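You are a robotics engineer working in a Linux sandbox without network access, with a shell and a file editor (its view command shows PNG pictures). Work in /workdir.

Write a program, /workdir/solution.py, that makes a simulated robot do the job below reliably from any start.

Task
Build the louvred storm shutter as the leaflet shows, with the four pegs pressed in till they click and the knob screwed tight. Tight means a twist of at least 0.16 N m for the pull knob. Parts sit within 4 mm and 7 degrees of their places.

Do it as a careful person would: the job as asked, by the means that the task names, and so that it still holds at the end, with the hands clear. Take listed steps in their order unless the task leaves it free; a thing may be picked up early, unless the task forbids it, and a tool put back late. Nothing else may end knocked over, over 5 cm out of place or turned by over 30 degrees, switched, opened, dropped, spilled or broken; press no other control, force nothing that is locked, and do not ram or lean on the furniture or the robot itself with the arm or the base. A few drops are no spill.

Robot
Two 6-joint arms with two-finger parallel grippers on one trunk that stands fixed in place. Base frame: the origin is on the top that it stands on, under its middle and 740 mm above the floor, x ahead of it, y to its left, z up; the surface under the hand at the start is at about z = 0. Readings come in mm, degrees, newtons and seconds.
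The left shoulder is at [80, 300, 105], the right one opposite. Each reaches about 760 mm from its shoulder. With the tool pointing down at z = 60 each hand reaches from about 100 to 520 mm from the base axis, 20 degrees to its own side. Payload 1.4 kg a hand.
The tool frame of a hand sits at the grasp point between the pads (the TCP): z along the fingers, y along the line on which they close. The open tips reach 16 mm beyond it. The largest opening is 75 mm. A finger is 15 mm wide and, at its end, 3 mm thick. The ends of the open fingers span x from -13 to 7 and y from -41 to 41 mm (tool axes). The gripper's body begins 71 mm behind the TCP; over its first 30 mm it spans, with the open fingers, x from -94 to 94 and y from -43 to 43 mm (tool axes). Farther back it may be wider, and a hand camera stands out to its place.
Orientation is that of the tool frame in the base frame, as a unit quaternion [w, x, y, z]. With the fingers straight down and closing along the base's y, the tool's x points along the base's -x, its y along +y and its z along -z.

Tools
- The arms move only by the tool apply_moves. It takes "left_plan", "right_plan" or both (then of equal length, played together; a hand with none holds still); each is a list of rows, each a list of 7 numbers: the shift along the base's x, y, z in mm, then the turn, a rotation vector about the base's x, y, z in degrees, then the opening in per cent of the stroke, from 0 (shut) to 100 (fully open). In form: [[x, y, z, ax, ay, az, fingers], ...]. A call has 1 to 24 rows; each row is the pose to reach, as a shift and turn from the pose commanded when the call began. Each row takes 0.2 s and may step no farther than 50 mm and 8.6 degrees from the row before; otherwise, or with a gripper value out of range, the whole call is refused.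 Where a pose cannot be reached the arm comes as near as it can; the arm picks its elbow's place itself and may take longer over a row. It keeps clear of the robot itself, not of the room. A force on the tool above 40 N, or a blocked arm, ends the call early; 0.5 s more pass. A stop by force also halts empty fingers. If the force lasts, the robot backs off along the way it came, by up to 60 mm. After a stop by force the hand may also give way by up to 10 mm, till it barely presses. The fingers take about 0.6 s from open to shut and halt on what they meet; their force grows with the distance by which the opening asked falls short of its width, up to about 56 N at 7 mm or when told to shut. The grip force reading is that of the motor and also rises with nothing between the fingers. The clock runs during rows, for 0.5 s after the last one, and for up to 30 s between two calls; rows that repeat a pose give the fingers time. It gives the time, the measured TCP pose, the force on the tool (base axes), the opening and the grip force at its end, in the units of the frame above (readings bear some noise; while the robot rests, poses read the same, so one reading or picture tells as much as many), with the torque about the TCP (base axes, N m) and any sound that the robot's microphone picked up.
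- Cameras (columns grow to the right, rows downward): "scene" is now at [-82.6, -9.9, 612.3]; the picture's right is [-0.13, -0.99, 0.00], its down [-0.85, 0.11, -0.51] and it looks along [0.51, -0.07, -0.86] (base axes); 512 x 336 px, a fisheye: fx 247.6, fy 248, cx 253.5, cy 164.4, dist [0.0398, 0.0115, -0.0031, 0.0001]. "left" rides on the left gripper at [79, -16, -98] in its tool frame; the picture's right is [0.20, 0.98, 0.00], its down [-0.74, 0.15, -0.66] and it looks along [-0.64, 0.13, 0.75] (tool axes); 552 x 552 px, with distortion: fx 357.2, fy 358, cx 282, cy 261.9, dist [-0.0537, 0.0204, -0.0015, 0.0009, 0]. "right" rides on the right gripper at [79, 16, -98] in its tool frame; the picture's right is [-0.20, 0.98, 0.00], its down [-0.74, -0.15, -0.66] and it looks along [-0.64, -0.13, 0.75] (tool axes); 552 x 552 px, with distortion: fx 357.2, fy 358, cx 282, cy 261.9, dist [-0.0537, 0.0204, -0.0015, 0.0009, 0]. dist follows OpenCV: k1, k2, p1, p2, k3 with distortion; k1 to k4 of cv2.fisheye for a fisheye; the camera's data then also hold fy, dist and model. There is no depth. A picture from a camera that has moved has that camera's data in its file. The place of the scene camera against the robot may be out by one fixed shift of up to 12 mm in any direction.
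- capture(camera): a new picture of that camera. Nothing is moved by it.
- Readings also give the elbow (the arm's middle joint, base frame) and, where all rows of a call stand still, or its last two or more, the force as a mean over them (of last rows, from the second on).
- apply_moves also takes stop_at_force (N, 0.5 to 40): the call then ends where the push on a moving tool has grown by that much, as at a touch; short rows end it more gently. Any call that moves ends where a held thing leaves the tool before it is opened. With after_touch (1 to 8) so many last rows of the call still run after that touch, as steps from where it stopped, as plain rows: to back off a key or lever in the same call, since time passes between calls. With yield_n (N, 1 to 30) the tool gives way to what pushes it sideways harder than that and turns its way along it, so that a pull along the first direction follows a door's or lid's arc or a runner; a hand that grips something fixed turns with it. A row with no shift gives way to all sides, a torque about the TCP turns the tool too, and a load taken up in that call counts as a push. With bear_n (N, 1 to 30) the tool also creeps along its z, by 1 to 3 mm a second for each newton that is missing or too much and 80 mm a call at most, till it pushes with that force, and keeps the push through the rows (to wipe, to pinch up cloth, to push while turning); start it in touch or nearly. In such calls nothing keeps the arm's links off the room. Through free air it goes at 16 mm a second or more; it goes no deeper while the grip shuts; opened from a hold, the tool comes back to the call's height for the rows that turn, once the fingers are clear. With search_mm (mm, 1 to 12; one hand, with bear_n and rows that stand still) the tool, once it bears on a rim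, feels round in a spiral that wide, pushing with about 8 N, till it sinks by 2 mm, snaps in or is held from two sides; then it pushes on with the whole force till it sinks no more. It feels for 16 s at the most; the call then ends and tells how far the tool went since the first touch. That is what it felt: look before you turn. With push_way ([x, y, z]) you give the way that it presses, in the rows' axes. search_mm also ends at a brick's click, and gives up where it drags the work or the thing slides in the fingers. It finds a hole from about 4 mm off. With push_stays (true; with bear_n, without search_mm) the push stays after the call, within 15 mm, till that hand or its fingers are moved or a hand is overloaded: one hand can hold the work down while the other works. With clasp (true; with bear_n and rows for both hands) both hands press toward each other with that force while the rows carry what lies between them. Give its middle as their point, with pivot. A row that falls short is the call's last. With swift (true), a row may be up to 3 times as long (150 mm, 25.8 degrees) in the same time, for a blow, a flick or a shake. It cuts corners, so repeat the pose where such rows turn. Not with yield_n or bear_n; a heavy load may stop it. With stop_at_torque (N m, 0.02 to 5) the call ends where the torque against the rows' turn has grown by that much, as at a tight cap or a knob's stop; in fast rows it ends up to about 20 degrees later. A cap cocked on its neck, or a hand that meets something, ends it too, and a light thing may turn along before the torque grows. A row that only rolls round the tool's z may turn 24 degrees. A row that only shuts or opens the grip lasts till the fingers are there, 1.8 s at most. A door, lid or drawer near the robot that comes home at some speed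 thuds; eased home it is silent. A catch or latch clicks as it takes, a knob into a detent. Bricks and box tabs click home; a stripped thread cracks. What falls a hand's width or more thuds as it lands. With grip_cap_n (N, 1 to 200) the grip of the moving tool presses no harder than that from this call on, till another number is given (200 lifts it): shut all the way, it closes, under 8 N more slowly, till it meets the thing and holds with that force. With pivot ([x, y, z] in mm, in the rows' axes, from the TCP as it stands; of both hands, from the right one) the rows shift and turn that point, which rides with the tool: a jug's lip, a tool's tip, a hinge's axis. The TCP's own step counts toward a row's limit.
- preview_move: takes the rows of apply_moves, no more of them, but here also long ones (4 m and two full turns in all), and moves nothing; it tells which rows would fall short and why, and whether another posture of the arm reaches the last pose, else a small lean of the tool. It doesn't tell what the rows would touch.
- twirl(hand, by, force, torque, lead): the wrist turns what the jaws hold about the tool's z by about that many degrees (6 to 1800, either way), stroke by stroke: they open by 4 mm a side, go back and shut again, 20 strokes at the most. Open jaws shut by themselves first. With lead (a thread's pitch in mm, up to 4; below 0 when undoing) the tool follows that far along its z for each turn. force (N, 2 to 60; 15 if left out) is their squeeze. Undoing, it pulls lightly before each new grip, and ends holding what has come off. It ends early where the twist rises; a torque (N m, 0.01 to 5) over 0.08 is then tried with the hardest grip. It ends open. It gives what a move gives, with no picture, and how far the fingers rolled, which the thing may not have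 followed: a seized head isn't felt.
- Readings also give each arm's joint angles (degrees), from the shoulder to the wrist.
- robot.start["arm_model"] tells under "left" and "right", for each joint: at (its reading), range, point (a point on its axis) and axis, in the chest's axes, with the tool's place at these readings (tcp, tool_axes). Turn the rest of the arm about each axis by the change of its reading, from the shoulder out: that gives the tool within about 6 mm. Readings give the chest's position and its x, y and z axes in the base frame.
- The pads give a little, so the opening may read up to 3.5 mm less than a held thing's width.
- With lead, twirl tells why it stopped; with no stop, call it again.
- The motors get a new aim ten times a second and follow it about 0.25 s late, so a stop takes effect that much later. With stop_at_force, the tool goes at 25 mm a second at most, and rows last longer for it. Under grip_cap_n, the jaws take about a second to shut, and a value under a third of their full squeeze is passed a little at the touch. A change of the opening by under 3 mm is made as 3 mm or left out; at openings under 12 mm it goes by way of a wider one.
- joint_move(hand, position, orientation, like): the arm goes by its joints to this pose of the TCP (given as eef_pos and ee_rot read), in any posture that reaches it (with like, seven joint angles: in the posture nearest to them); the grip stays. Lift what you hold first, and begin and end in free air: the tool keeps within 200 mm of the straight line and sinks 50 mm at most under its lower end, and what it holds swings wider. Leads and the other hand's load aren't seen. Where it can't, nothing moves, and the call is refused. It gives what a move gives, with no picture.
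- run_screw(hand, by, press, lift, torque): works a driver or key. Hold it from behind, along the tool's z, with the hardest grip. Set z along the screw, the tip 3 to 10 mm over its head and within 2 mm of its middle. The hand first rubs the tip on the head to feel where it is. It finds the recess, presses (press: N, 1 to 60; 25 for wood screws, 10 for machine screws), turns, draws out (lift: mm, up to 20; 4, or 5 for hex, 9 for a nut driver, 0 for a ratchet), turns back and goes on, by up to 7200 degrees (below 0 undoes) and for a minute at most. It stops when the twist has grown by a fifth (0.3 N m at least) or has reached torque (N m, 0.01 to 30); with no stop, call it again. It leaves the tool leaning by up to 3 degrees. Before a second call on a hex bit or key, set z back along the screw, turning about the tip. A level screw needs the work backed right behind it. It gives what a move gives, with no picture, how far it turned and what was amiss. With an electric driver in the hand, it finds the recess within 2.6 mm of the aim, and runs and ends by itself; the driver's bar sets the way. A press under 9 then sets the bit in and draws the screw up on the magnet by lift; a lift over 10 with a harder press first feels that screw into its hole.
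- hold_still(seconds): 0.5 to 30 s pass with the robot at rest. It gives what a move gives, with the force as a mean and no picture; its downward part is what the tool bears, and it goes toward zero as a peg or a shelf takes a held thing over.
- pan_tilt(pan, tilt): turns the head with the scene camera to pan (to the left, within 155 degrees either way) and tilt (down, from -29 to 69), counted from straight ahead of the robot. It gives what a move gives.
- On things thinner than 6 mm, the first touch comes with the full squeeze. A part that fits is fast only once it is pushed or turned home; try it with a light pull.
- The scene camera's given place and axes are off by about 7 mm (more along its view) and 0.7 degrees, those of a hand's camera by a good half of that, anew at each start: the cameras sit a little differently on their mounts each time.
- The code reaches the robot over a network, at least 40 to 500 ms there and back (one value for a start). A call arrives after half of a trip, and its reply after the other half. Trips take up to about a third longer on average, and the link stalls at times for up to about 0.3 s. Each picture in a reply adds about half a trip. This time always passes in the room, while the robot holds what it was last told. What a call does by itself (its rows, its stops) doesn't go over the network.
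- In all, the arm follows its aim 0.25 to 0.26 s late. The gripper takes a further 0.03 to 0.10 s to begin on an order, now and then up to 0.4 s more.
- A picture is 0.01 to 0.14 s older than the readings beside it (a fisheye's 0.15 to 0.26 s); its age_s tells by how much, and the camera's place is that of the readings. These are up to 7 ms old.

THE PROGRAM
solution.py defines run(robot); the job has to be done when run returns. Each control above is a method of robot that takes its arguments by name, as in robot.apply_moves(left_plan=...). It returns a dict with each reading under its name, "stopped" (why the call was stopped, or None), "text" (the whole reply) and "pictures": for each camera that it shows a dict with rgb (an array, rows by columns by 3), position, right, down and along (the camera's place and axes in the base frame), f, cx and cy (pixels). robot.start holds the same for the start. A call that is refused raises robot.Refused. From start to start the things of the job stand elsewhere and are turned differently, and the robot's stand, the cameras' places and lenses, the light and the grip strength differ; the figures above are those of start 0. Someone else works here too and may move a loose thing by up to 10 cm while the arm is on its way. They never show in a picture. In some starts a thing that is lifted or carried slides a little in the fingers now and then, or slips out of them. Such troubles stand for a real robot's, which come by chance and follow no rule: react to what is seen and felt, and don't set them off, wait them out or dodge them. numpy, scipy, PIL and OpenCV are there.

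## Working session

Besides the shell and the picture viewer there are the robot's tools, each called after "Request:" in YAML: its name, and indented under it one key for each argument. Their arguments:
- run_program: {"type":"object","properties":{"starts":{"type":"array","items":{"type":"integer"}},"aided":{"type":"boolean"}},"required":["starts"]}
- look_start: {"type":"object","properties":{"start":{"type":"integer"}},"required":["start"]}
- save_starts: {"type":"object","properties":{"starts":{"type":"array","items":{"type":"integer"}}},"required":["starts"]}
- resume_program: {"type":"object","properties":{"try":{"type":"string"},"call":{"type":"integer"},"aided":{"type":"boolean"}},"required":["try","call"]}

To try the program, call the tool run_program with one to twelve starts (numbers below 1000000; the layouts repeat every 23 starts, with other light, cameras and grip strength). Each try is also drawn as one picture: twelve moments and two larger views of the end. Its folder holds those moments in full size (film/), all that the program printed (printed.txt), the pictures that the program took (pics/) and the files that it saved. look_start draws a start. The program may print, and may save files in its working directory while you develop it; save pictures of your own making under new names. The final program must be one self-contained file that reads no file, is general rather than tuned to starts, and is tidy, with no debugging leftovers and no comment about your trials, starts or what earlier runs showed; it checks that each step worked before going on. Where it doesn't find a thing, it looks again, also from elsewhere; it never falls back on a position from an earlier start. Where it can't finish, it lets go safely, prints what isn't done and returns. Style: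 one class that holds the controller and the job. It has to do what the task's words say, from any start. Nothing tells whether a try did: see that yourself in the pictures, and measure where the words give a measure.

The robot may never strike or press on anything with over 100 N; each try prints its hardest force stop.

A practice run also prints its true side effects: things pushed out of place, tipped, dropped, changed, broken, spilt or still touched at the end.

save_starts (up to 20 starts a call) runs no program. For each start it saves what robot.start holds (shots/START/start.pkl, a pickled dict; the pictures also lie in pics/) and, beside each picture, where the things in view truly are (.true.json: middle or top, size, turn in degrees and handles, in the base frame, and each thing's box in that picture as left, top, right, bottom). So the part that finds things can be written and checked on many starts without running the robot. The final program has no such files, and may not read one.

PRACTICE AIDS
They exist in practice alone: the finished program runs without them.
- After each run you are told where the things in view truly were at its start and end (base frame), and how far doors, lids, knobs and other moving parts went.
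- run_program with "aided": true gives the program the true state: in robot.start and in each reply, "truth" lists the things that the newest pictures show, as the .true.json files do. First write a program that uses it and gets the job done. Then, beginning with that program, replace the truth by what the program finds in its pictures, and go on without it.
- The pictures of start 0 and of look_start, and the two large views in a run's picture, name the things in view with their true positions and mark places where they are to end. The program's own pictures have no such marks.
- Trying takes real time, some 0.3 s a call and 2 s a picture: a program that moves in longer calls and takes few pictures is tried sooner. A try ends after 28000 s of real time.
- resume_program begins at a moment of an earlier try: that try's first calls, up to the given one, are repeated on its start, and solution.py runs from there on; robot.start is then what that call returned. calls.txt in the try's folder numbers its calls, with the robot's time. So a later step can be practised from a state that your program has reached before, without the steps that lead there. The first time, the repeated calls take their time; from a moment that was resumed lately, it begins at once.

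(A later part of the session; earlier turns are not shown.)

```bash
cd /workdir/dev; ls; wc -l p*.py dbg.py; cat mk.sh; cat p1_geom.py p2_vision.py
```

```text
ba.py
base.py
ctl0.py
dbg.py
ds.py
dv.py
frame_ba.py
frame_fit.py
grip.pkl
grip_ba.py
grip_fit.py
guard.pkl
guard.py
guard2.py
kin_fit.py
kin_probe.py
lagfit.py
lay0.pkl
lay10.pkl
lay12.pkl
lay14.pkl
lay15.pkl
lay16.pkl
lay17.pkl
lay2.pkl
lay20.pkl
lay22.pkl
lay3.pkl
lay4.pkl
lay5.pkl
lay6.pkl
lay7.pkl
mk.sh
off.py
p1_geom.py
p2_old.py
p2_vision.py
p3_things.py
p4_arm.py
p5_motion.py
p6_seeing.py
p7_job.py
p8_build.py
sheet.py
sub.py
t1.py
t10.py
t11.py
t12.py
t13.py
t14.py
t15.py
t2.py
t3.py
t4.py
t5.py
t6.py
t7.py
t8.py
t9.py
tour.pkl
tour.py
truth.py
x1.py
x10.py
x2.py
x3.py
x4.py
x5.py
x6.py
x7.py
x8.py
x9.py
zoom.py
   203 p1_geom.py
   257 p2_old.py
   273 p2_vision.py
   128 p3_things.py
   175 p4_arm.py
   216 p5_motion.py
   314 p6_seeing.py
   223 p7_job.py
   205 p8_build.py
    93 dbg.py
  2087 total
cd /workdir/dev; cat p1_geom.py p2_vision.py p3_things.py p4_arm.py p5_motion.py p6_seeing.py p7_job.py p8_build.py dbg.py $@ > ../solution.py; python -c "
import sys; sys.path.insert(0,'/workdir'); import solution"
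"""Builds the louvred storm shutter: seven slats, two cover strips, four pegs and the pull knob."""
import itertools
import math

import cv2
import numpy as np
from scipy.sparse.csgraph import dijkstra
from scipy.spatial import ConvexHull
from scipy.spatial.distance import cdist
from scipy.spatial.transform import Rotation

# ---------------------------------------------------------------- poses (4 x 4; mm and degrees)

X, Y, Z = np.eye(3)


def unit(v):
    return np.asarray(v, float) / np.linalg.norm(v)


def turn(rotvec):
    T = np.eye(4)
    T[:3, :3] = cv2.Rodrigues(np.radians(np.asarray(rotvec, float)))[0]
    return T


def shift(v):
    T = np.eye(4)
    T[:3, 3] = v
    return T


def fan(axis, angles):
    return np.array([turn(axis * degrees) for degrees in angles])


def combined(*factors):
    """All products of one pose out of each factor."""
    T = np.eye(4)[None]
    for factor in factors:
        T = (T[:, None] @ np.reshape(factor, (-1, 4, 4))).reshape(-1, 4, 4)
    return T


def cross(a, b):
    return a[..., [1, 2, 0]] * b[..., [2, 0, 1]] - a[..., [2, 0, 1]] * b[..., [1, 2, 0]]


def pose_of(position, x, z):
    """The pose with this z axis whose x axis lies nearest to the given x."""
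    z = unit(z)
    y = unit(cross(z, np.asarray(x, float)))
    T = shift(position)
    T[:3, :3] = np.column_stack([cross(y, z), y, z])
    return T


def inverse(T):
    I = np.eye(4)
    I[:3, :3] = T[:3, :3].T
    I[:3, 3] = -T[:3, :3].T @ T[:3, 3]
    return I


def apply(T, points):
    return np.asarray(points, float) @ T[:3, :3].T + T[:3, 3]


def nudged(T, step):
    """T shifted by step[:3] and turned about its origin by step[3:], both in the outer axes."""
    N = T.copy()
    N[:3, :3] = turn(step[3:])[:3, :3] @ T[:3, :3]
    N[:3, 3] += step[:3]
    return N


def gap(T, goal):
    """The step that nudges T onto goal."""
    rotvec = Rotation.from_matrix(goal[:3, :3] @ T[:3, :3].T).as_rotvec(degrees=True)
    return np.concatenate([goal[:3, 3] - T[:3, 3], rotvec])


def carried(offset):
    """Turns a step about one point into the same step about the point that lies offset from it."""
    A = np.eye(6)
    A[:3, 3:] = np.radians(cross(np.eye(3), offset)).T
    return A


def spread(T, mm, degrees):
    """The covariance of a step, from its spreads along and about the axes of T."""
    R = np.kron(np.eye(2), T[:3, :3])
    return R @ np.diag(np.concatenate([np.broadcast_to(mm, 3), np.broadcast_to(degrees, 3)]) ** 2.0) @ R.T


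def length(v):
    return float(np.linalg.norm(v))


def angle(a, b):
    return math.degrees(math.acos(max(-1.0, min(1.0, float(unit(a) @ unit(b))))))


def heading(v):
    return math.degrees(math.atan2(v[1], v[0]))


# ---------------------------------------------------------------- the arms

HANDS = ("left", "right")
SIDE = {"left": 1.0, "right": -1.0}
LIMITS = np.array([[-148, 173], [-88, 118], [2, 175], [-88, 88], [2, 178], [-118, 118]], float)
UPPER_ARM, FOREARM, WRIST_LINK, SHOULDER_OUT, ELBOW_STRAIGHT = 264.0, 252.25, 74.0, 20.0, 13.76
WRIST_IN_TOOL = np.array([-44.0, 0.0, -166.3])
DOWN = turn([0, 180, 0])
RAISED = np.array([0, -26, 74, 14, 90, 0.0])


def arm_base(hand):
    return np.array([60.0, 300.0 * SIDE[hand], 105.0])


def arm_chain(hand, q):
    """For six joint angles: the tool's pose, a point on each joint's axis, and the axes."""
    s = SIDE[hand]
    azimuth = math.radians(-s * q[0])
    out = np.array([math.cos(azimuth), math.sin(azimuth), 0.0])
    across = np.array([-out[1], out[0], 0.0])

    def rising(degrees):
        return out * math.cos(math.radians(degrees)) + Z * math.sin(math.radians(degrees))

    pitch = 90 - q[1] - q[2] - q[3]
    shoulder = arm_base(hand) + SHOULDER_OUT * out
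    elbow = shoulder + UPPER_ARM * rising(90 - q[1])
    wrist = elbow + FOREARM * rising(90 + ELBOW_STRAIGHT - q[1] - q[2])
    centre = wrist + WRIST_LINK * rising(pitch)
    swing = rising(pitch + 90)
    T = np.eye(4)
    T[:3, :3] = np.column_stack([-swing, across, rising(pitch)])
    T = turn(swing * s * (q[4] - 90)) @ T @ turn(Z * -s * q[5])
    T[:3, 3] = centre - T[:3, :3] @ WRIST_IN_TOOL
    points = np.array([arm_base(hand), shoulder, elbow, wrist, centre, centre])
    return T, points, np.array([-s * Z, across, across, across, s * swing, -s * T[:3, 2]])


def forward(hand, q):
    return arm_chain(hand, q)[0]


def jacobian(hand, q):
    """The tool's step (see gap) for one degree of each joint."""
    T, points, axes = arm_chain(hand, q)
    return np.vstack([np.radians(cross(axes, T[:3, 3] - points)).T, axes.T])


def joints_for(hand, T):
    """The joint angles for a tool pose, or for each of an array of them; NaN beyond the arm's length."""
    s = SIDE[hand]
    wx, wy, wz = np.moveaxis(T[..., :3, :3] @ WRIST_IN_TOOL + T[..., :3, 3] - arm_base(hand), -1, 0)
    azimuth = np.arctan2(wy, wx)
    ahead, left, up = (np.moveaxis(T[..., row, :3], -1, 0) for row in range(3))
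    out, across = ahead * np.cos(azimuth) + left * np.sin(azimuth), left * np.cos(azimuth) - ahead * np.sin(azimuth)
    pitch = np.arctan2(up[2], out[2])
    pitch = pitch - 2 * np.pi * (pitch > np.pi / 2)
    swing = up * np.cos(pitch) - out * np.sin(pitch)
    x = np.hypot(wx, wy) - SHOULDER_OUT - WRIST_LINK * np.cos(pitch)
    z = wz - WRIST_LINK * np.sin(pitch)
    cosine = (x * x + z * z - UPPER_ARM ** 2 - FOREARM ** 2) / (2 * UPPER_ARM * FOREARM)
    bend = np.arccos(np.where(np.abs(cosine) > 1, np.nan, cosine))
    rise = np.arctan2(z, x) + np.arctan2(FOREARM * np.sin(bend), UPPER_ARM + FOREARM * cosine)
    q = np.stack([-s * azimuth, -rise, bend, rise - bend - pitch, s * np.arcsin(np.clip(across[2], -1, 1)),
                  -s * np.arctan2(swing[1], -swing[0])], -1)
    return np.degrees(q) + [0, 90, ELBOW_STRAIGHT, -ELBOW_STRAIGHT, 90, 0]


def joint_room(q):
    """Degrees to the nearest joint limit, or to an arm so straight or so folded that it is hard to steer."""
    leans = np.radians(np.cumsum(q[..., 1:4], -1) - [0, ELBOW_STRAIGHT, 0])
    wrist_out = SHOULDER_OUT + np.sin(leans) @ [UPPER_ARM, FOREARM, WRIST_LINK]
    room = np.minimum(q - LIMITS[:, 0], LIMITS[:, 1] - q).min(-1)
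    return np.fmax(np.minimum(room, np.minimum((q[..., 2] - 24) / 2, (wrist_out - 45) / 3)), -90.0)


def cheapest_path(costs, checked_cost, patience):
    """The nodes that lead from node 0 to node 1, or None; each edge's cost is checked only when it is needed."""
    known = set()
    for _ in range(patience):
        before = dijkstra(costs, indices=0, return_predecessors=True)[1]
        if before[1] < 0:
            break
        path = [1]
        while path[0]:
            path.insert(0, int(before[path[0]]))
        fresh = [edge for edge in zip(path, path[1:]) if edge not in known]
        if not fresh:
            return path
        for edge in fresh:
            known.add(edge)
            costs[edge] = checked_cost(*edge)
            if costs[edge] == math.inf:
                break
    return None


# ---------------------------------------------------------------- shapes and their fit to pictures

def box(x, y, z):
    return np.array(list(itertools.product(x, y, z)), float)


def prism(outline, x):
    return np.array([[a, y, z] for a in x for y, z in outline], float)


def lathe(profile, centre=(0, 0), sides=20):
    """The corners of a body turned about z; profile lists (radius, z)."""
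    a = np.linspace(0, 2 * np.pi, sides, endpoint=False)
    grow = 2 / (1 + math.cos(math.pi / sides))
    return np.array([[centre[0] + r * grow * math.cos(t), centre[1] + r * grow * math.sin(t), z]
                     for r, z in profile for t in a])


class Shape:
    """A rigid thing of one colour: convex solids, their edges as points, and the rims of its holes."""

    def __init__(self, colour, solids, step=3.0, holes=(), enough=25):
        self.colour, self.solids, self.corners, self.enough = colour, solids, np.vstack(solids), enough
        self.radius = np.linalg.norm(self.corners, axis=1).max()
        self.boxes = np.array([[corners.min(0), corners.max(0)] for corners in solids])
        faces, samples = [], []
        for corners in solids:
            hull = ConvexHull(corners)
            faces.append(np.unique(hull.equations.round(5), axis=0))
            for i, j in itertools.product(range(len(hull.simplices)), range(3)):
                k = hull.neighbors[i, j]
                n1, n2 = hull.equations[i, :3], hull.equations[k, :3]
                if k > i and n1 @ n2 < 0.999:
                    a, b = corners[np.delete(hull.simplices[i], j)]
                    count = max(1, round(length(b - a) / step))
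                    samples += [[a + (b - a) * (n + 0.5) / count, unit(b - a), n1, n2] for n in range(count)]
        most = max(map(len, faces))
        self.planes = np.array([np.vstack([f] + [f[:1]] * (most - len(f))) for f in faces], np.float32)
        rims = []
        for centre, radius, up in holes:
            for t in np.linspace(0, 2 * np.pi, 16, endpoint=False):
                out = np.array([math.cos(t), math.sin(t), 0.0])
                rims.append([centre + radius * out, cross(Z, out), up * Z, -out])
        self.points, self.tangents, self.left, self.right = np.array(samples + rims).transpose(1, 0, 2)
        self.rim = np.arange(len(self.points)) >= len(samples)

    def hit(self, T, origin, rays, margin=0.0):
        """For each ray: how far it goes till it meets the shape at pose T, and the normal there."""
        normals = self.planes[..., :3] @ T[:3, :3].T.astype(np.float32)
        outside = (self.planes[..., :3] @ apply(inverse(T), origin) + self.planes[..., 3] - margin).astype(np.float32)
        slope = np.einsum("sfk,mk->sfm", normals, rays.astype(np.float32), optimize=True)
        slope[np.abs(slope) < 1e-7] = 1e-7
        reach = -outside[..., None] / slope
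        entry = np.where(slope < 0, reach, -np.inf)
        near, far = entry.max(1), np.where(slope > 0, reach, np.inf).min(1)
        near[(near > far) | (near < 0)] = np.inf
        solid, each = near.argmin(0), np.arange(len(rays))
        return near[solid, each], normals[solid, entry[solid, :, each].argmax(1)]

    def footprint(self, T, cell):
        """A filter for maps seen from above that answers to the shape at T, and to nothing round it."""
        half = int(np.linalg.norm(apply(T, self.corners)[:, :2], axis=1).max() / cell) + 8
        inside = np.zeros((2 * half + 1, 2 * half + 1), np.uint8)
        for solid in self.solids:
            outline = np.round((apply(T, solid)[:, 1::-1] / cell + half) * 16).astype(np.int32)
            cv2.fillConvexPoly(inside, cv2.convexHull(outline), 1, shift=4)
        ring = cv2.dilate(inside, np.ones((13, 13))) - cv2.dilate(inside, np.ones((7, 7)))
        return (inside / inside.sum() - ring / ring.sum()).astype(np.float32)


class Picture:
    """A camera's picture, balanced by the bench's colour, with the camera's lens and pose."""

    def __init__(self, data, pose, balance=None):
        self.pose, self.fisheye = pose, data["model"] == "fisheye"
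        self.K = np.array([[data["f"], 0, data["cx"]], [0, data["fy"], data["cy"]], [0, 0, 1.0]])
        self.dist = np.asarray(data["dist"], float)
        self.rgb = cv2.GaussianBlur(data["rgb"].astype(np.float32), (0, 0), 0.6)
        self.size = np.array(self.rgb.shape[1::-1])
        log = np.log(self.rgb + 4)
        red, blue = log[..., 0] - log[..., 1], log[..., 2] - log[..., 1]
        if balance is None:
            bench = (red > 0.15) & (red < 0.55) & (blue < -0.25) & (blue > -0.75)
            balance = (np.median(red[bench]) - 0.3, np.median(blue[bench]) + 0.39) if bench.any() else (0, 0)
        self.balance = balance
        self.red, self.blue, self.light = red - balance[0], blue - balance[1], log[..., 1]
        self.masks = {}

    def mask(self, colour):
        """How surely each pixel has this colour, from 0 to 1."""
        if colour not in self.masks:
            def over(value, threshold, width):
                return np.clip((value - threshold) / width + 0.5, 0, 1)
            red, blue = self.red, self.blue
            if colour == "teal":
                mask = over(-red, 0.36, 0.3)
            elif colour == "yellow":
                mask = over(-blue, 0.72, 0.25)
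            elif colour == "brown":
                mask = over(red + 0.77 * blue, 0.075, 0.09) * over(red, 0.14, 0.1)
            elif colour == "wood":
                mask = over(-np.abs(red - 0.27), -0.17, 0.06) * over(-np.abs(blue + 0.4), -0.16, 0.06)
            elif colour == "pale":
                wood = self.mask("wood")
                usual = cv2.blur(self.light * wood, (101, 101)) / (cv2.blur(wood, (101, 101)) + 1e-4)
                mask = over(self.light - usual - 2 * (red - 0.3), 0.22, 0.35) * wood
            elif colour == "bright":
                mask = self.mask("white") * over(self.light - cv2.blur(self.light, (9, 9)), 0.1, 0.25)
            elif colour == "white":
                mask = over(blue, -0.27, 0.14) * over(red, -0.16, 0.15) * over(-red, -0.2, 0.12)
            else:
                mask = over(-self.light, -4.55, 0.3) * over(blue, -0.3, 0.15) * over(red, -0.25, 0.15)
            self.masks[colour] = mask.astype(np.float32)
        return self.masks[colour]

    def project(self, points):
        """Pixels of points given in the base frame; far outside the picture for what it cannot show."""
        p = apply(inverse(self.pose), points)
        ahead = np.maximum(p[..., 2], 1e-3)
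        x, y = p[..., 0] / ahead, p[..., 1] / ahead
        r2, k = x * x + y * y + 1e-12, self.dist
        if self.fisheye:
            t = np.arctan(np.sqrt(r2))
            scale = t * (1 + k[0] * t ** 2 + k[1] * t ** 4 + k[2] * t ** 6 + k[3] * t ** 8) / np.sqrt(r2)
            x, y = x * scale, y * scale
        else:
            r2 = np.minimum(r2, 2.0)
            scale = 1 + k[0] * r2 + k[1] * r2 ** 2 + k[4] * r2 ** 3
            near = r2 < 2.0
            x, y = (x * scale + near * (2 * k[2] * x * y + k[3] * (r2 + 2 * x * x)),
                    y * scale + near * (2 * k[3] * x * y + k[2] * (r2 + 2 * y * y)))
        return np.stack([self.K[0, 0] * x + self.K[0, 2], self.K[1, 1] * y + self.K[1, 2]], -1)

    def rays(self, pixels):
        undistort = cv2.fisheye.undistortPoints if self.fisheye else cv2.undistortPoints
        flat = undistort(np.asarray(pixels, float).reshape(-1, 1, 2), self.K, self.dist)[:, 0]
        rays = np.column_stack([flat, np.ones(len(flat))]) @ self.pose[:3, :3].T
        return rays / np.linalg.norm(rays, axis=1, keepdims=True)

    def on_level(self, pixels, z):
        """Where the sight lines of these pixels meet the height z."""
        rays, eye = self.rays(pixels), self.pose[:3, 3]
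        return eye + rays * ((z - eye[2]) / np.minimum(rays[:, 2], -0.02))[:, None]

    def shows(self, pixels, border=3):
        return ((pixels >= border) & (pixels <= self.size - 1 - border)).all(-1)

    def sample(self, image, pixels):
        pixels = np.clip(pixels, -9, 9999).astype(np.float32)
        return cv2.remap(image, pixels[..., 0], pixels[..., 1], cv2.INTER_LINEAR, borderMode=cv2.BORDER_REPLICATE)

    def hidden(self, points, others, slack=1.0, margin=0.0):
        """Which points lie behind one of the others, a list of (shape, pose), grown by the margin."""
        eye = self.pose[:3, 3]
        depth = np.linalg.norm(points - eye, axis=1)
        covered = np.zeros(len(points), bool)
        for shape, T in others if len(points) else ():
            covered |= shape.hit(T, eye, (points - eye) / depth[:, None], margin)[0] < depth - slack
        return covered

    def edges(self, shape, T, others):
        """The edge points of the shape at T that can be seen: their indices and sides.

        The side is 1 or -1 for a point of the outline (which way the shape lies), and 0 for a crease.
        """
        eye = self.pose[:3, 3]
        points = apply(T, shape.points)
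        depth = np.linalg.norm(points - eye, axis=1)
        sight = (points - eye) / depth[:, None]
        own = sight @ T[:3, :3]
        facing1, facing2 = (own * shape.left).sum(1), (own * shape.right).sum(1)
        sharp = (shape.left * shape.right).sum(1) < 0.6
        wanted = np.where(shape.rim, facing1 < -0.25, (facing1 * facing2 < 0) | (sharp & (facing1 < 0)))
        across = cross(sight, shape.tangents @ T[:3, :3].T)
        spread = np.linalg.norm(across, axis=1)
        index = np.flatnonzero(wanted & (spread > 0.15) & self.shows(self.project(points)))
        if not len(index):
            return index, index
        depth, points = depth[index], points[index]
        probes = sight[index] + np.array([-2.2, -0.4, 0.4, 2.2])[:, None, None] * (
            across[index] / spread[index, None] / self.K[0, 0])
        far, normal = shape.hit(T, eye, probes.reshape(-1, 3))
        far, normal = far.reshape(4, -1), normal.reshape(4, -1, 3)
        met = np.isfinite(far)
        seen = (far[1:3] > depth - 2.5).any(0) & (far[1:3] > depth - 6).all(0) & met[1:3].any(0)
        outline = (met[0] == met[1]) & (met[2] == met[3]) & (met[1] != met[2])
        far = np.minimum(far, 1e5)
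        crease = met.all(0) & ((normal[1] * normal[2]).sum(1) < 0.7) & (
            (normal[0] * normal[1]).sum(1) > 0.9) & ((normal[2] * normal[3]).sum(1) > 0.9)
        seen &= outline | (crease & (shape.colour != "dark")) | shape.rim[index]
        for other, U in others:
            near = other.hit(U, eye, probes[[0, 3]].reshape(-1, 3))[0].reshape(2, -1)
            seen &= (near > depth - 1.5).all(0)
            if other.colour == shape.colour:
                outline &= np.isinf(near).all(0)
        side = np.where(outline, np.where(met[2], 1, -1), 0)
        return index[seen], side[seen]

    def seek_edges(self, colour, pixels, across, side, reach):
        """Looks along each normal for the edge; gives its offset in pixels and how clear it is."""
        pitch = 0.5 if reach < 8 else 1.0
        wing = round(2 / pitch)
        offsets = np.arange(-round(reach / pitch) - wing - 1, round(reach / pitch) + wing + 2) * pitch
        line = pixels[:, None] + offsets[:, None] * across[:, None]
        along = across[:, None, ::-1] * [1, -1]
        rgb = sum(self.sample(self.rgb, line + along * k) for k in (-1.2, 0, 1.2)) / 3
        member = sum(self.sample(self.mask(colour), line + along * k) for k in (-1.2, 0, 1.2)) / 3
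        slope = np.linalg.norm(rgb[:, wing + 1:1 - wing] - rgb[:, wing - 1:-wing - 1], axis=2) / (2 * pitch)
        before, after = member[:, :-2 * wing], member[:, 2 * wing:]
        belongs = np.where(side[:, None] == 0, 0.7 * np.maximum(before, after), side[:, None] * (after - before))
        if reach < 6 and colour == "white":
            belongs = np.maximum(belongs, 0.4 * np.minimum(before, after))
        peak = (slope[:, 1:-1] >= slope[:, :-2]) & (slope[:, 1:-1] > slope[:, 2:])
        offsets = offsets[wing + 1:-wing - 1]
        clear = (np.maximum(belongs, 0) * slope ** 2 / (slope ** 2 + 30))[:, 1:-1] * peak
        clear *= self.shows(line[:, wing + 1:-wing - 1], 1)
        best, each = (clear * np.exp(-0.5 * (offsets / reach) ** 2)).argmax(1), np.arange(len(pixels))
        a, b, c = (slope[each, best + k] for k in range(3))
        between = np.clip(0.5 * (a - c) / np.minimum(a - 2 * b + c, -1e-6), -0.5, 0.5)
        return offsets[best] + between * pitch, clear[each, best]

    def normals(self, points, tangents):
        """Pixels of edge points and the edges' normals in the picture."""
        pixels = self.project(points)
        run = self.project(points + 0.2 * tangents) - pixels
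        run /= np.linalg.norm(run, axis=1, keepdims=True) + 1e-9
        return pixels, run[:, ::-1] * [-1, 1]

    def fit(self, shape, guess, doubt, others=(), reach=12.0, start=None):
        """Moves the shape onto the picture's edges; doubt is the covariance of the guess (see spread)."""
        T, trust = guess if start is None else start, np.linalg.inv(doubt)
        result = Fit(guess, np.zeros((6, 6)), 0, 0.0)
        reaches = [reach * 0.6 ** n for n in range(9) if reach * 0.6 ** n > 3] + [3.0, 2.0]
        seen_at = None
        for reach in reaches:
            if seen_at is None or np.abs(self.project(apply(T, shape.points[index])) - seen_at).max() > 2:
                index, side = self.edges(shape, T, others)
                if len(index) < 6:
                    return result
                seen_at = self.project(apply(T, shape.points[index]))
            use = (side != 0) | (reach < 6) | ((side != 0).sum() < 12)
            local, tangents = shape.points[index[use]], shape.tangents[index[use]] @ T[:3, :3].T
            pixels, across = self.normals(apply(T, local), tangents)
            offset, clear = self.seek_edges(shape.colour, pixels, across, side[use], reach)
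            found = pixels + across * offset[:, None]
            for scale in (0.5, 0.3, 0.2):
                points = apply(T, local)
                pixels = self.project(points)
                miss = ((found - pixels) * across).sum(1)
                rate = np.column_stack([((self.project(points + 0.1 * e) - pixels) * across).sum(1) * 10
                                        for e in np.eye(3)])
                J = np.hstack([rate, np.radians(cross(points - T[:3, 3], rate))])
                sigma = max(0.5, reach * scale)
                weight = clear * (clear > 0.12) / (1 + (miss / sigma) ** 2) ** 2 / sigma ** 2
                weight /= 2 + len(miss) / 60
                evidence = J.T @ (J * weight[:, None])
                T = nudged(T, np.linalg.solve(evidence + trust, J.T @ (weight * miss) + trust @ gap(T, guess)))
        good = (clear > 0.12) & (np.abs(miss) < 1.2)
        result = Fit(T, evidence, int(good.sum()), float(good.mean()))
        result.marks = pixels, found, good, index[use], across
        return result


class Fit:
    """A fitted pose, the inverse covariance that the picture lends it, and the edge points that agree."""

    def __init__(self, pose, evidence, count, share):
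        self.pose, self.evidence, self.count, self.share = pose, evidence, count, share

    def worth(self):
        return self.count * self.share
```

```bash
cd /workdir/dev; cat p3_things.py p4_arm.py
```

```text
# ---------------------------------------------------------------- the parts and the gripper

RAIL_TOP, COMB_TOP, COMB_FLOOR, STUD_TOP = 49.4, 41.6, 6.3, 59.0
SLOT_PITCH, SLOT_LEAN = 34.0, 40.0
PEG_HOLES = [np.array([89.25 * a, 136.2 * b, COMB_TOP]) for a in (1, -1) for b in (1, -1)]
CAMERA_MOUNT = pose_of([78.6, 16.3, -97.9], [-0.203, 0.9792, 0], [-0.6432, -0.1333, 0.754])


def frame_solids():
    """The frame, its origin on the bench under its middle, its left end towards y."""
    def wall(slot, outline):
        return [(y - SLOT_PITCH * slot, z) for y, z in outline]

    upper = [(121.3, COMB_FLOOR - 0.01), (95.8, 36.7), (94.1, COMB_TOP)]
    lower = [(111.9, COMB_FLOOR - 0.01), (84.3, 39.2), (78.6, COMB_TOP)]
    teeth = [upper + [(149, 6), (149, COMB_TOP)], wall(6, lower) + [(-149, 6), (-149, COMB_TOP)]]
    teeth += [wall(slot, lower) + wall(slot + 1, upper) for slot in range(6)]
    solids = []
    for s in (1, -1):
        comb = [s * 78.3, s * 101]
        solids += [box([s * 100.4, s * 115], [-170, 170], [0, RAIL_TOP]),
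                   box([-115, 115], [s * 148.5, s * 170], [0, RAIL_TOP]), box(comb, [-149, 149], [0, COMB_FLOOR])]
        solids += [prism(tooth, comb) for tooth in teeth]
    return solids


def gripper_solids(hand, width):
    """Fingers, carriage and body in the tool's frame; the left gripper mirrors the right one."""
    waist = [[-28.4, 0.8, -11.8], [6.7, 0.75, -11.8], [6.7, 7.5, -11.8], [-22.4, 4.8, -11.8]]
    tip = waist + [[6.7, 0, 15], [-4.2, 0, 15], [6.7, 2.8, 15], [-4.2, 2.8, 15], [-17, 0.05, 1]]
    solids = [box([-20, 6.7], np.array([-23.1, 35.4]) - width / 2, [-64, -70]), box([-94, 0], [-44, 37], [-70.8, -100])]
    for s, thick, top in ((1, 26.1, -62.2), (-1, 23.1, -65)):
        root = waist + [[6.7, 22.9, -48.6], [6.7, thick, -56.6], [6.7, thick, top], [6.7, 4.1, top],
                        [-62.3, 3.15, -48.8], [-72.3, 4.65, top], [-30, thick - 2, top]]
        solids += [(np.array(piece) + Y * width / 2) * [1, s, 1] for piece in (tip, root)]
    return [solid * [1, -SIDE[hand], 1] for solid in solids]


def nominal_mount(hand):
    return CAMERA_MOUNT if hand == "right" else np.diag([1, -1, 1, 1.0]) @ CAMERA_MOUNT @ np.diag([-1, 1, 1, 1.0])


TIP_CORNERS = np.array([[6.7, 0, 15], [-4.2, 0, 15], [-17, 0, 1]])
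PAD = np.array([0, 0, 9.0])


class Grasp:
    """A way to hold a part: the tool's pose in the part's frame, the width held, and what speaks against it."""

    def __init__(self, pose, width, cost=0.0, final=True):
        self.pose, self.width, self.cost, self.final = pose, width, cost, final
        self.opening = width + 18


def pinches(spot, down, along, depth, width, pitches, best=0, cost=0.0, final=False):
    """Grasps that reach depth beyond spot, the camera towards along and raised by each pitch.

    Only a final grasp serves to put the part in its seat; the others serve to turn it or pass it on.
    """
    grasps = []
    for pitch in pitches:
        c, s = math.cos(math.radians(pitch)), math.sin(math.radians(pitch))
        T = pose_of(spot, along * c - down * s, down * c + along * s) @ shift(-PAD)
        T = shift(down * (depth - ((apply(T, TIP_CORNERS) - spot) @ down).max())) @ T
        grasps.append(Grasp(T, width, cost + (pitch - best) ** 2 / 500, final))
    return grasps


class Kind(Shape):
    """A kind of thing to be found: how many there are, and the poses in which one can lie on the bench.

    A part also has the turns that leave it looking the same, and its grasps.
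    """

    def __init__(self, name, count, colour, solids, rests=(np.eye(4),), turns=(np.eye(4),), grasps=(), **options):
        super().__init__(colour, solids, **options)
        self.name, self.count, self.turns, self.grasps = name, count, np.array(turns), grasps
        self.rests = [shift(-Z * apply(T, self.corners)[:, 2].min()) @ T for T in rests]
        self.round = len(turns) > 4


FLIPS, ROLLS = [np.eye(4), turn(X * 180), turn(Y * 180), turn(Z * 180)], fan(Z, range(0, 360, 15))
FRAME = Kind("frame", 1, "teal", frame_solids(), step=4.0, holes=[(hole, 4.4, 1) for hole in PEG_HOLES])
SLAT = Kind("slat", 7, "white", [box([-98.5, 98.5], [-3, 3], [-20.5, 20.5])], [turn(X * 90)], FLIPS,
            pinches(np.array([43.5, 0, 20.5]), -Z, X, 16, 6, range(-50, 31, 10), -5, final=True)
            + pinches(np.array([43.5, 3, 0]), -Y, X, 5, 41, range(-45, 31, 15)))
STRIP = Kind("cover strip", 2, "yellow", [box([-147, 147], [-10, 10], [-6, 6])], fan(X, (0, 90)), FLIPS,
             pinches(np.array([85, 0, 6]), -Z, X, 6, 20, range(-30, 31, 10), final=True)
             + pinches(np.array([45, 0, 6]), -Z, X, 10, 20, range(-45, 31, 15))
             + pinches(np.array([45, 10, 0]), -Y, X, 14, 12, range(-45, 31, 15)),
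             holes=[(np.array([x, 0, 6.0 * up]), 4.4, up) for x in (-136.2, 136.2) for up in (1, -1)])
PEG = Kind("peg", 4, "brown", [lathe([(8, -7.6), (8, 5), (5.5, 8)]), lathe([(2.6, -33), (4, -29.3), (4, -7)])],
           fan(Y, (-90, 180)), ROLLS,
           pinches(np.array([8, 0, -1]), -X, -Z, 15, 16, (35, 40), 35, final=True)
           + pinches(np.array([8, 0, -1]), -X, Z, 15, 16, (-40, -45, -50), -40, final=True)
           + pinches(np.array([8, 0, -1]), -X, -Z, 15, 16, range(-50, 31, 10))
           + pinches(np.array([8, 0, -1]), -X, Z, 15, 16, range(-30, 41, 10))
           + pinches(np.array([8, 0, -12.5]), -X, Y, 15, 41, range(-50, 41, 10), cost=1.5)
           + pinches(np.array([8, 0, -12.5]), -X, -Y, 15, 41, range(-50, 41, 10), cost=1.5),
           step=1.5, enough=12)
KNOB = Kind("knob", 1, "yellow", [lathe([(14, -0.2), (14, 10), (8.6, 14)]), lathe([(9, -14), (9, 0.5)])],
            fan(Y, (0, -90, 180)), ROLLS,
            pinches(np.array([0, 0, 5]), -Z, X, 7, 28, (0,), final=True)
            + pinches(np.array([0, 0, 5]), -Z, X, 10, 28, range(-55, 46, 10), cost=0.3)
            + pinches(np.array([0, 0, 5]), Z, X, 7.5, 28, range(-45, 41, 15), cost=0.3),
            step=1.5, enough=15)
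PARTS = SLAT, STRIP, PEG, KNOB
RACK_SLOTS = [shift([0, 31 * n, 28.5]) for n in range(-3, 4)]
RACK = Kind("rack of slats", 1, "white", [apply(slot, SLAT.corners) for slot in RACK_SLOTS], step=4.0)
RACK.rests = [np.eye(4)]
BLOCK = Kind("peg block", 1, "pale", [box([-95, 95], [-25, 25], [0, 22])])
REST = Kind("rest", 1, "pale", [box([x - 8, x + 8], [-50, 50], [0, 14]) for x in (-90, 90)]
            + [box([-90, 90], [-8, 8], [0, 10])])
LEAFLET = Kind("leaflet", 1, "white", [prism([(0.577 * z, z), (0.577 * (z + 53), z + 53), (190, z), (190, z + 53)],
                                             [-210, 210]) for z in range(0, 265, 53)], step=10.0)
HOLDER = Shape("pale", [box([-70, 70], [-111, 111], [0, 22])])
BATTENS = Shape("pale", [box([s * 115, s * 131], [-95, 95], [0, 20]) for s in (1, -1)]
                + [box([-65, 65], [s * 170, s * 186], [0, 20]) for s in (1, -1)], 100.0)
STUD = Shape("dark", [box([-4, 4], [155, 163], [RAIL_TOP, STUD_TOP])])
WALL = Shape("wood", [box([-900, 900], [-100, 0], [0, 900])], 1000.0)
TRUNK = Shape("dark", [box([-120, 40], [-58, 58], [0, 700])]
              + [box([-8, 128], [y - 68, y + 68], [0, 88]) for y in (-300, 300)]
              + [box([10, 110], [y - 114, y + 114], [0, 34]) for y in (-300, 300)], 100.0)

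CELL = 2.0
MAP = np.stack(np.meshgrid(np.arange(-80, 780, CELL), np.arange(-1100, 1100, CELL), 0, indexing="ij"), -1)[:, :, 0]


# ---------------------------------------------------------------- what is known of an arm and of the room

FINGER_BALLS = np.array([[5.3, 13.6, 1.4], [1.2, 13.6, 1.4], [-3.4, 13.6, 1.4], [4.6, 7, 2.1], [-2, 7, 2.1], [-9, 7, 1.8],
                         [4, 0, 2.7], [-6, 0, 2.5], [-15, 0, 2], [3.3, -9, 3.5], [-10, -9, 3.1], [-22.5, -9, 2.4],
                         [1.2, -20, 5.5], [-14, -20, 4.5], [-32, -20, 2.5], [-1.5, -32, 8], [-22, -32, 6],
                         [-43, -32, 2.5], [-4.5, -46, 11], [-28, -46, 9], [-56, -46, 3], [-6, -58, 13], [-35, -58, 11],
                         [-68, -61, 3.5]])
BODY_BALLS = np.array([[x, y, -87, 17] for x in (-16, -47, -78) for y in (-28, 0, 28)]
                      + [[-88, y, -77, 6] for y in (-36, 0, 36)]
                      + [[-44, 0, z, 38] for z in (-118, -145, -172)]
                      + [[15, 0, -115, 20], [48, 0, -115, 20], [79, 16, -98, 20], [90, 16, -110, 20]], float)
TOOL_BALLS = 2 * len(FINGER_BALLS) + len(BODY_BALLS)
LINK_BALLS = [(4, 3, 0.5, 36), (4, 3, 1, 38), (3, 2, 0.2, 34), (3, 2, 0.4, 34), (3, 2, 0.6, 36), (3, 2, 0.8, 42),
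              (3, 2, 1, 50), (2, 1, 0.25, 42), (2, 1, 0.5, 40), (2, 1, 0.75, 40), (2, 1, 1, 48)]


def gravity_torques(hand, q):
    """The torque (N m) that the arm's weight puts on each joint."""
    T, points, axes = arm_chain(hand, q)
    centres = np.vstack([(points[1:4] + points[2:5]) / 2, points[4], apply(T, [0, 0, -110])])
    weights = np.triu(np.ones((6, 5)), -1) * [1.2, 1.0, 0.45, 0.4, 0.9] * -9.81e-3
    moments = weights @ centres - weights.sum(1)[:, None] * points
    return (cross(moments, Z) * axes).sum(1)


def tool_balls(hand, width, T):
    """Balls (x, y, z, radius) that fill the gripper at the pose T."""
    x, z, r = FINGER_BALLS.T
    balls = np.vstack([np.column_stack([x, s * (width / 2 + r), z, r]) for s in (1, -1)]
                      + [BODY_BALLS * [1, -SIDE[hand], 1, 1]])
    balls[:, :3] = apply(T, balls[:, :3])
    return balls


def between(balls, others):
    """The least gap between two sets of balls."""
    return float((cdist(balls[:, :3], others[:, :3]) - balls[:, 3:] - others[:, 3]).min())


class Thing:
    """Something on the bench: its shape, where it is taken to be, and whether a hand's camera saw it there."""

    def __init__(self, shape, pose):
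        self.shape, self.pose, self.sure = shape, pose, False

    def lowest(self):
        return apply(self.pose, self.shape.corners)[:, 2].min()

    def doubt(self, mm):
        """The covariance of its pose if its points may be off by about so much, but not off the bench."""
        squares = self.shape.corners ** 2
        levers = np.sqrt((squares.sum(1)[:, None] - squares).max(0))
        doubt = spread(self.pose, mm, np.degrees(0.6 * mm / levers))
        if self.lowest() < 1.5 and self.shape.round:
            doubt[2, 2] = 0.1
        return doubt


class Arm:
    """An arm's readings, command and load, with running estimates of its friction and of its errors.

    The errors are the state of a Kalman filter, six numbers each: joint offsets, a share of them that
    changes with posture, the joints' give under gravity, the step of the base and the step of the tool.
    """
    SPREADS = np.array([[1.5] * 6, [0.12] * 6, [0.01, 0.08, 0.08, 0.25, 0.3, 0.1], [10, 10, 5, 1, 1, 1],
                        [1, 1, 1, 0.3, 0.3, 0.3]])
    FRICTION = np.array([0.46, 0.45, 1.0, 1.45, 1.25, 1.0])
    SAG = np.array([0, -0.17, -0.17, 0, 0, 0])
    STIFFNESS = np.array([80.0, 80.0, 80.0, 10.0, 10.0, 10.0])
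    BACKLASH = np.array([0.18, 0.06, 0.04, 0.06, 0.08, 0.06])

    def __init__(self, hand):
        self.hand, self.mount = hand, nominal_mount(hand)
        self.errors, self.doubt = np.zeros((5, 6)), np.diag(self.SPREADS.ravel() ** 2)
        self.errors[2, 3:5] = 0.55
        self.base = self.tool = np.eye(4)
        self.q = self.aim = self.load = self.hold = self.grasp = None
        self.way, self.extra_lag = np.zeros(6), np.zeros((2, 6))
        self.width = self.opening = 75.0
        self.aim_known, self.barred, self.views = False, [], []

    def read(self, q, width):
        moved = np.abs(q - (q if self.q is None else self.q)).sum()
        if moved > 0.3:
            keep = np.ones((5, 6))
            keep[1] = 0.8 * math.exp(-moved / 60)
            self.errors *= keep
            self.doubt *= np.outer(keep, keep)
            self.doubt += np.diag(((1 - keep ** 2) * self.SPREADS ** 2).ravel())
        self.q, self.width = q, width
        self.carry()

    def carry(self):
        if self.load:
            self.load.pose = self.pose() @ self.hold

    def bend(self, q):
        offset, drift, give = self.errors[:3]
        return offset + drift + give * gravity_torques(self.hand, q + offset) - self.BACKLASH * self.way

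    def pose(self):
        return self.base @ forward(self.hand, self.q + self.bend(self.q)) @ self.tool

    def joints(self, T, rough=False):
        """The readings at which the tool truly has this pose; rough ones can be had for an array of poses."""
        q = joints_for(self.hand, inverse(self.base) @ T @ inverse(self.tool))
        return q - (self.errors[0] if rough or np.isnan(q).any() else self.bend(q - self.errors[0]))

    def slopes(self, point):
        """The step, about this point, that the tool makes for one unit of each error."""
        T = self.pose()
        J = jacobian(self.hand, self.q + self.errors[0])
        return carried(point - T[:3, 3]) @ np.hstack([
            J, J, J * gravity_torques(self.hand, self.q), carried(T[:3, 3] - arm_base(self.hand)),
            np.kron(np.eye(2), T[:3, :3])])

    def correct(self, change):
        self.errors += change.reshape(5, 6)
        self.base = nudged(shift(arm_base(self.hand)), self.errors[3]) @ shift(-arm_base(self.hand))
        self.tool = nudged(np.eye(4), self.errors[4])
        self.carry()

    def lag(self, q, way):
        """By how much each joint's command has to lead it when it turns that way."""
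        friction = self.FRICTION + [0, 0.115 * abs(gravity_torques(self.hand, q)[1]), 0, 0, 0, 0]
        return self.SAG + way * (friction + np.where(way > 0, *self.extra_lag))

    def learn_lag(self, goal, moving):
        short = np.clip((goal - self.q) * self.way, -0.4, 0.4) * moving
        self.extra_lag += 0.55 * short * np.array([self.way > 0, self.way < 0])
        self.extra_lag = np.clip(self.extra_lag, -0.6 * self.FRICTION, 0.9 * self.FRICTION)

    def balls(self, q, width, load=None):
        """Balls (x, y, z, radius) that fill the gripper, the arm and, last, the load (shape, pose in hand)."""
        T, points, _ = arm_chain(self.hand, q + self.errors[0] + self.errors[1])
        balls = [tool_balls(self.hand, width, T @ self.tool),
                 [[*(points[a] + (points[b] - points[a]) * f), r] for a, b, f, r in LINK_BALLS]]
        if load:
            outline = apply(T @ self.tool @ load[1], load[0].points[::1 + len(load[0].points) // 30])
            balls.append(np.column_stack([outline, np.zeros(len(outline))]))
        balls = np.vstack(balls)
        balls[:, :3] = apply(self.base, balls[:, :3])
        return balls

    def cargo(self):
        return self.load and (self.load.shape, self.hold)


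class Room:
    """The obstacles that one arm has to mind: boxes round things, the bench, and balls of the other arm."""

    def __init__(self, arm, things, balls=None):
        boxes = [(inverse(thing.pose), low, high) for thing in things for low, high in thing.shape.boxes]
        self.axes = np.vstack([T[:3, :3] for T, _, _ in boxes]).T
        self.middles = np.concatenate([(low + high) / 2 - T[:3, 3] for T, low, high in boxes])
        self.halves = np.concatenate([(high - low) / 2 for _, low, high in boxes])
        self.arm, self.other = arm, balls

    def distances(self, points):
        """From each point to the nearest box; below zero within one."""
        beyond = (np.abs(points @ self.axes - self.middles) - self.halves).reshape(len(points), -1, 3)
        return (np.sqrt((np.maximum(beyond, 0) ** 2).sum(2)) + np.minimum(beyond.max(2), 0)).min(1)

    def clearance(self, q, width, load=None):
        """The least gap round the arm at these joint angles; the fingertips may brush the bench."""
        balls = self.arm.balls(q, width, load)
        arm_end = TOOL_BALLS + len(LINK_BALLS)
        own, moving = balls[arm_end - 3:arm_end], np.delete(balls, range(TOOL_BALLS, arm_end), 0)
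        free = np.delete(balls, [arm_end - 2, arm_end - 1], 0)
        heights, fingers = free[:, 2] - free[:, 3], 2 * len(FINGER_BALLS)
        gap = min((self.distances(free[:, :3]) - free[:, 3]).min(), 4 * (heights[:fingers].min() + 2),
                  heights[fingers:].min(), between(moving, own) - 20)
        return gap if self.other is None else min(gap, between(balls, self.other) - 12)
```

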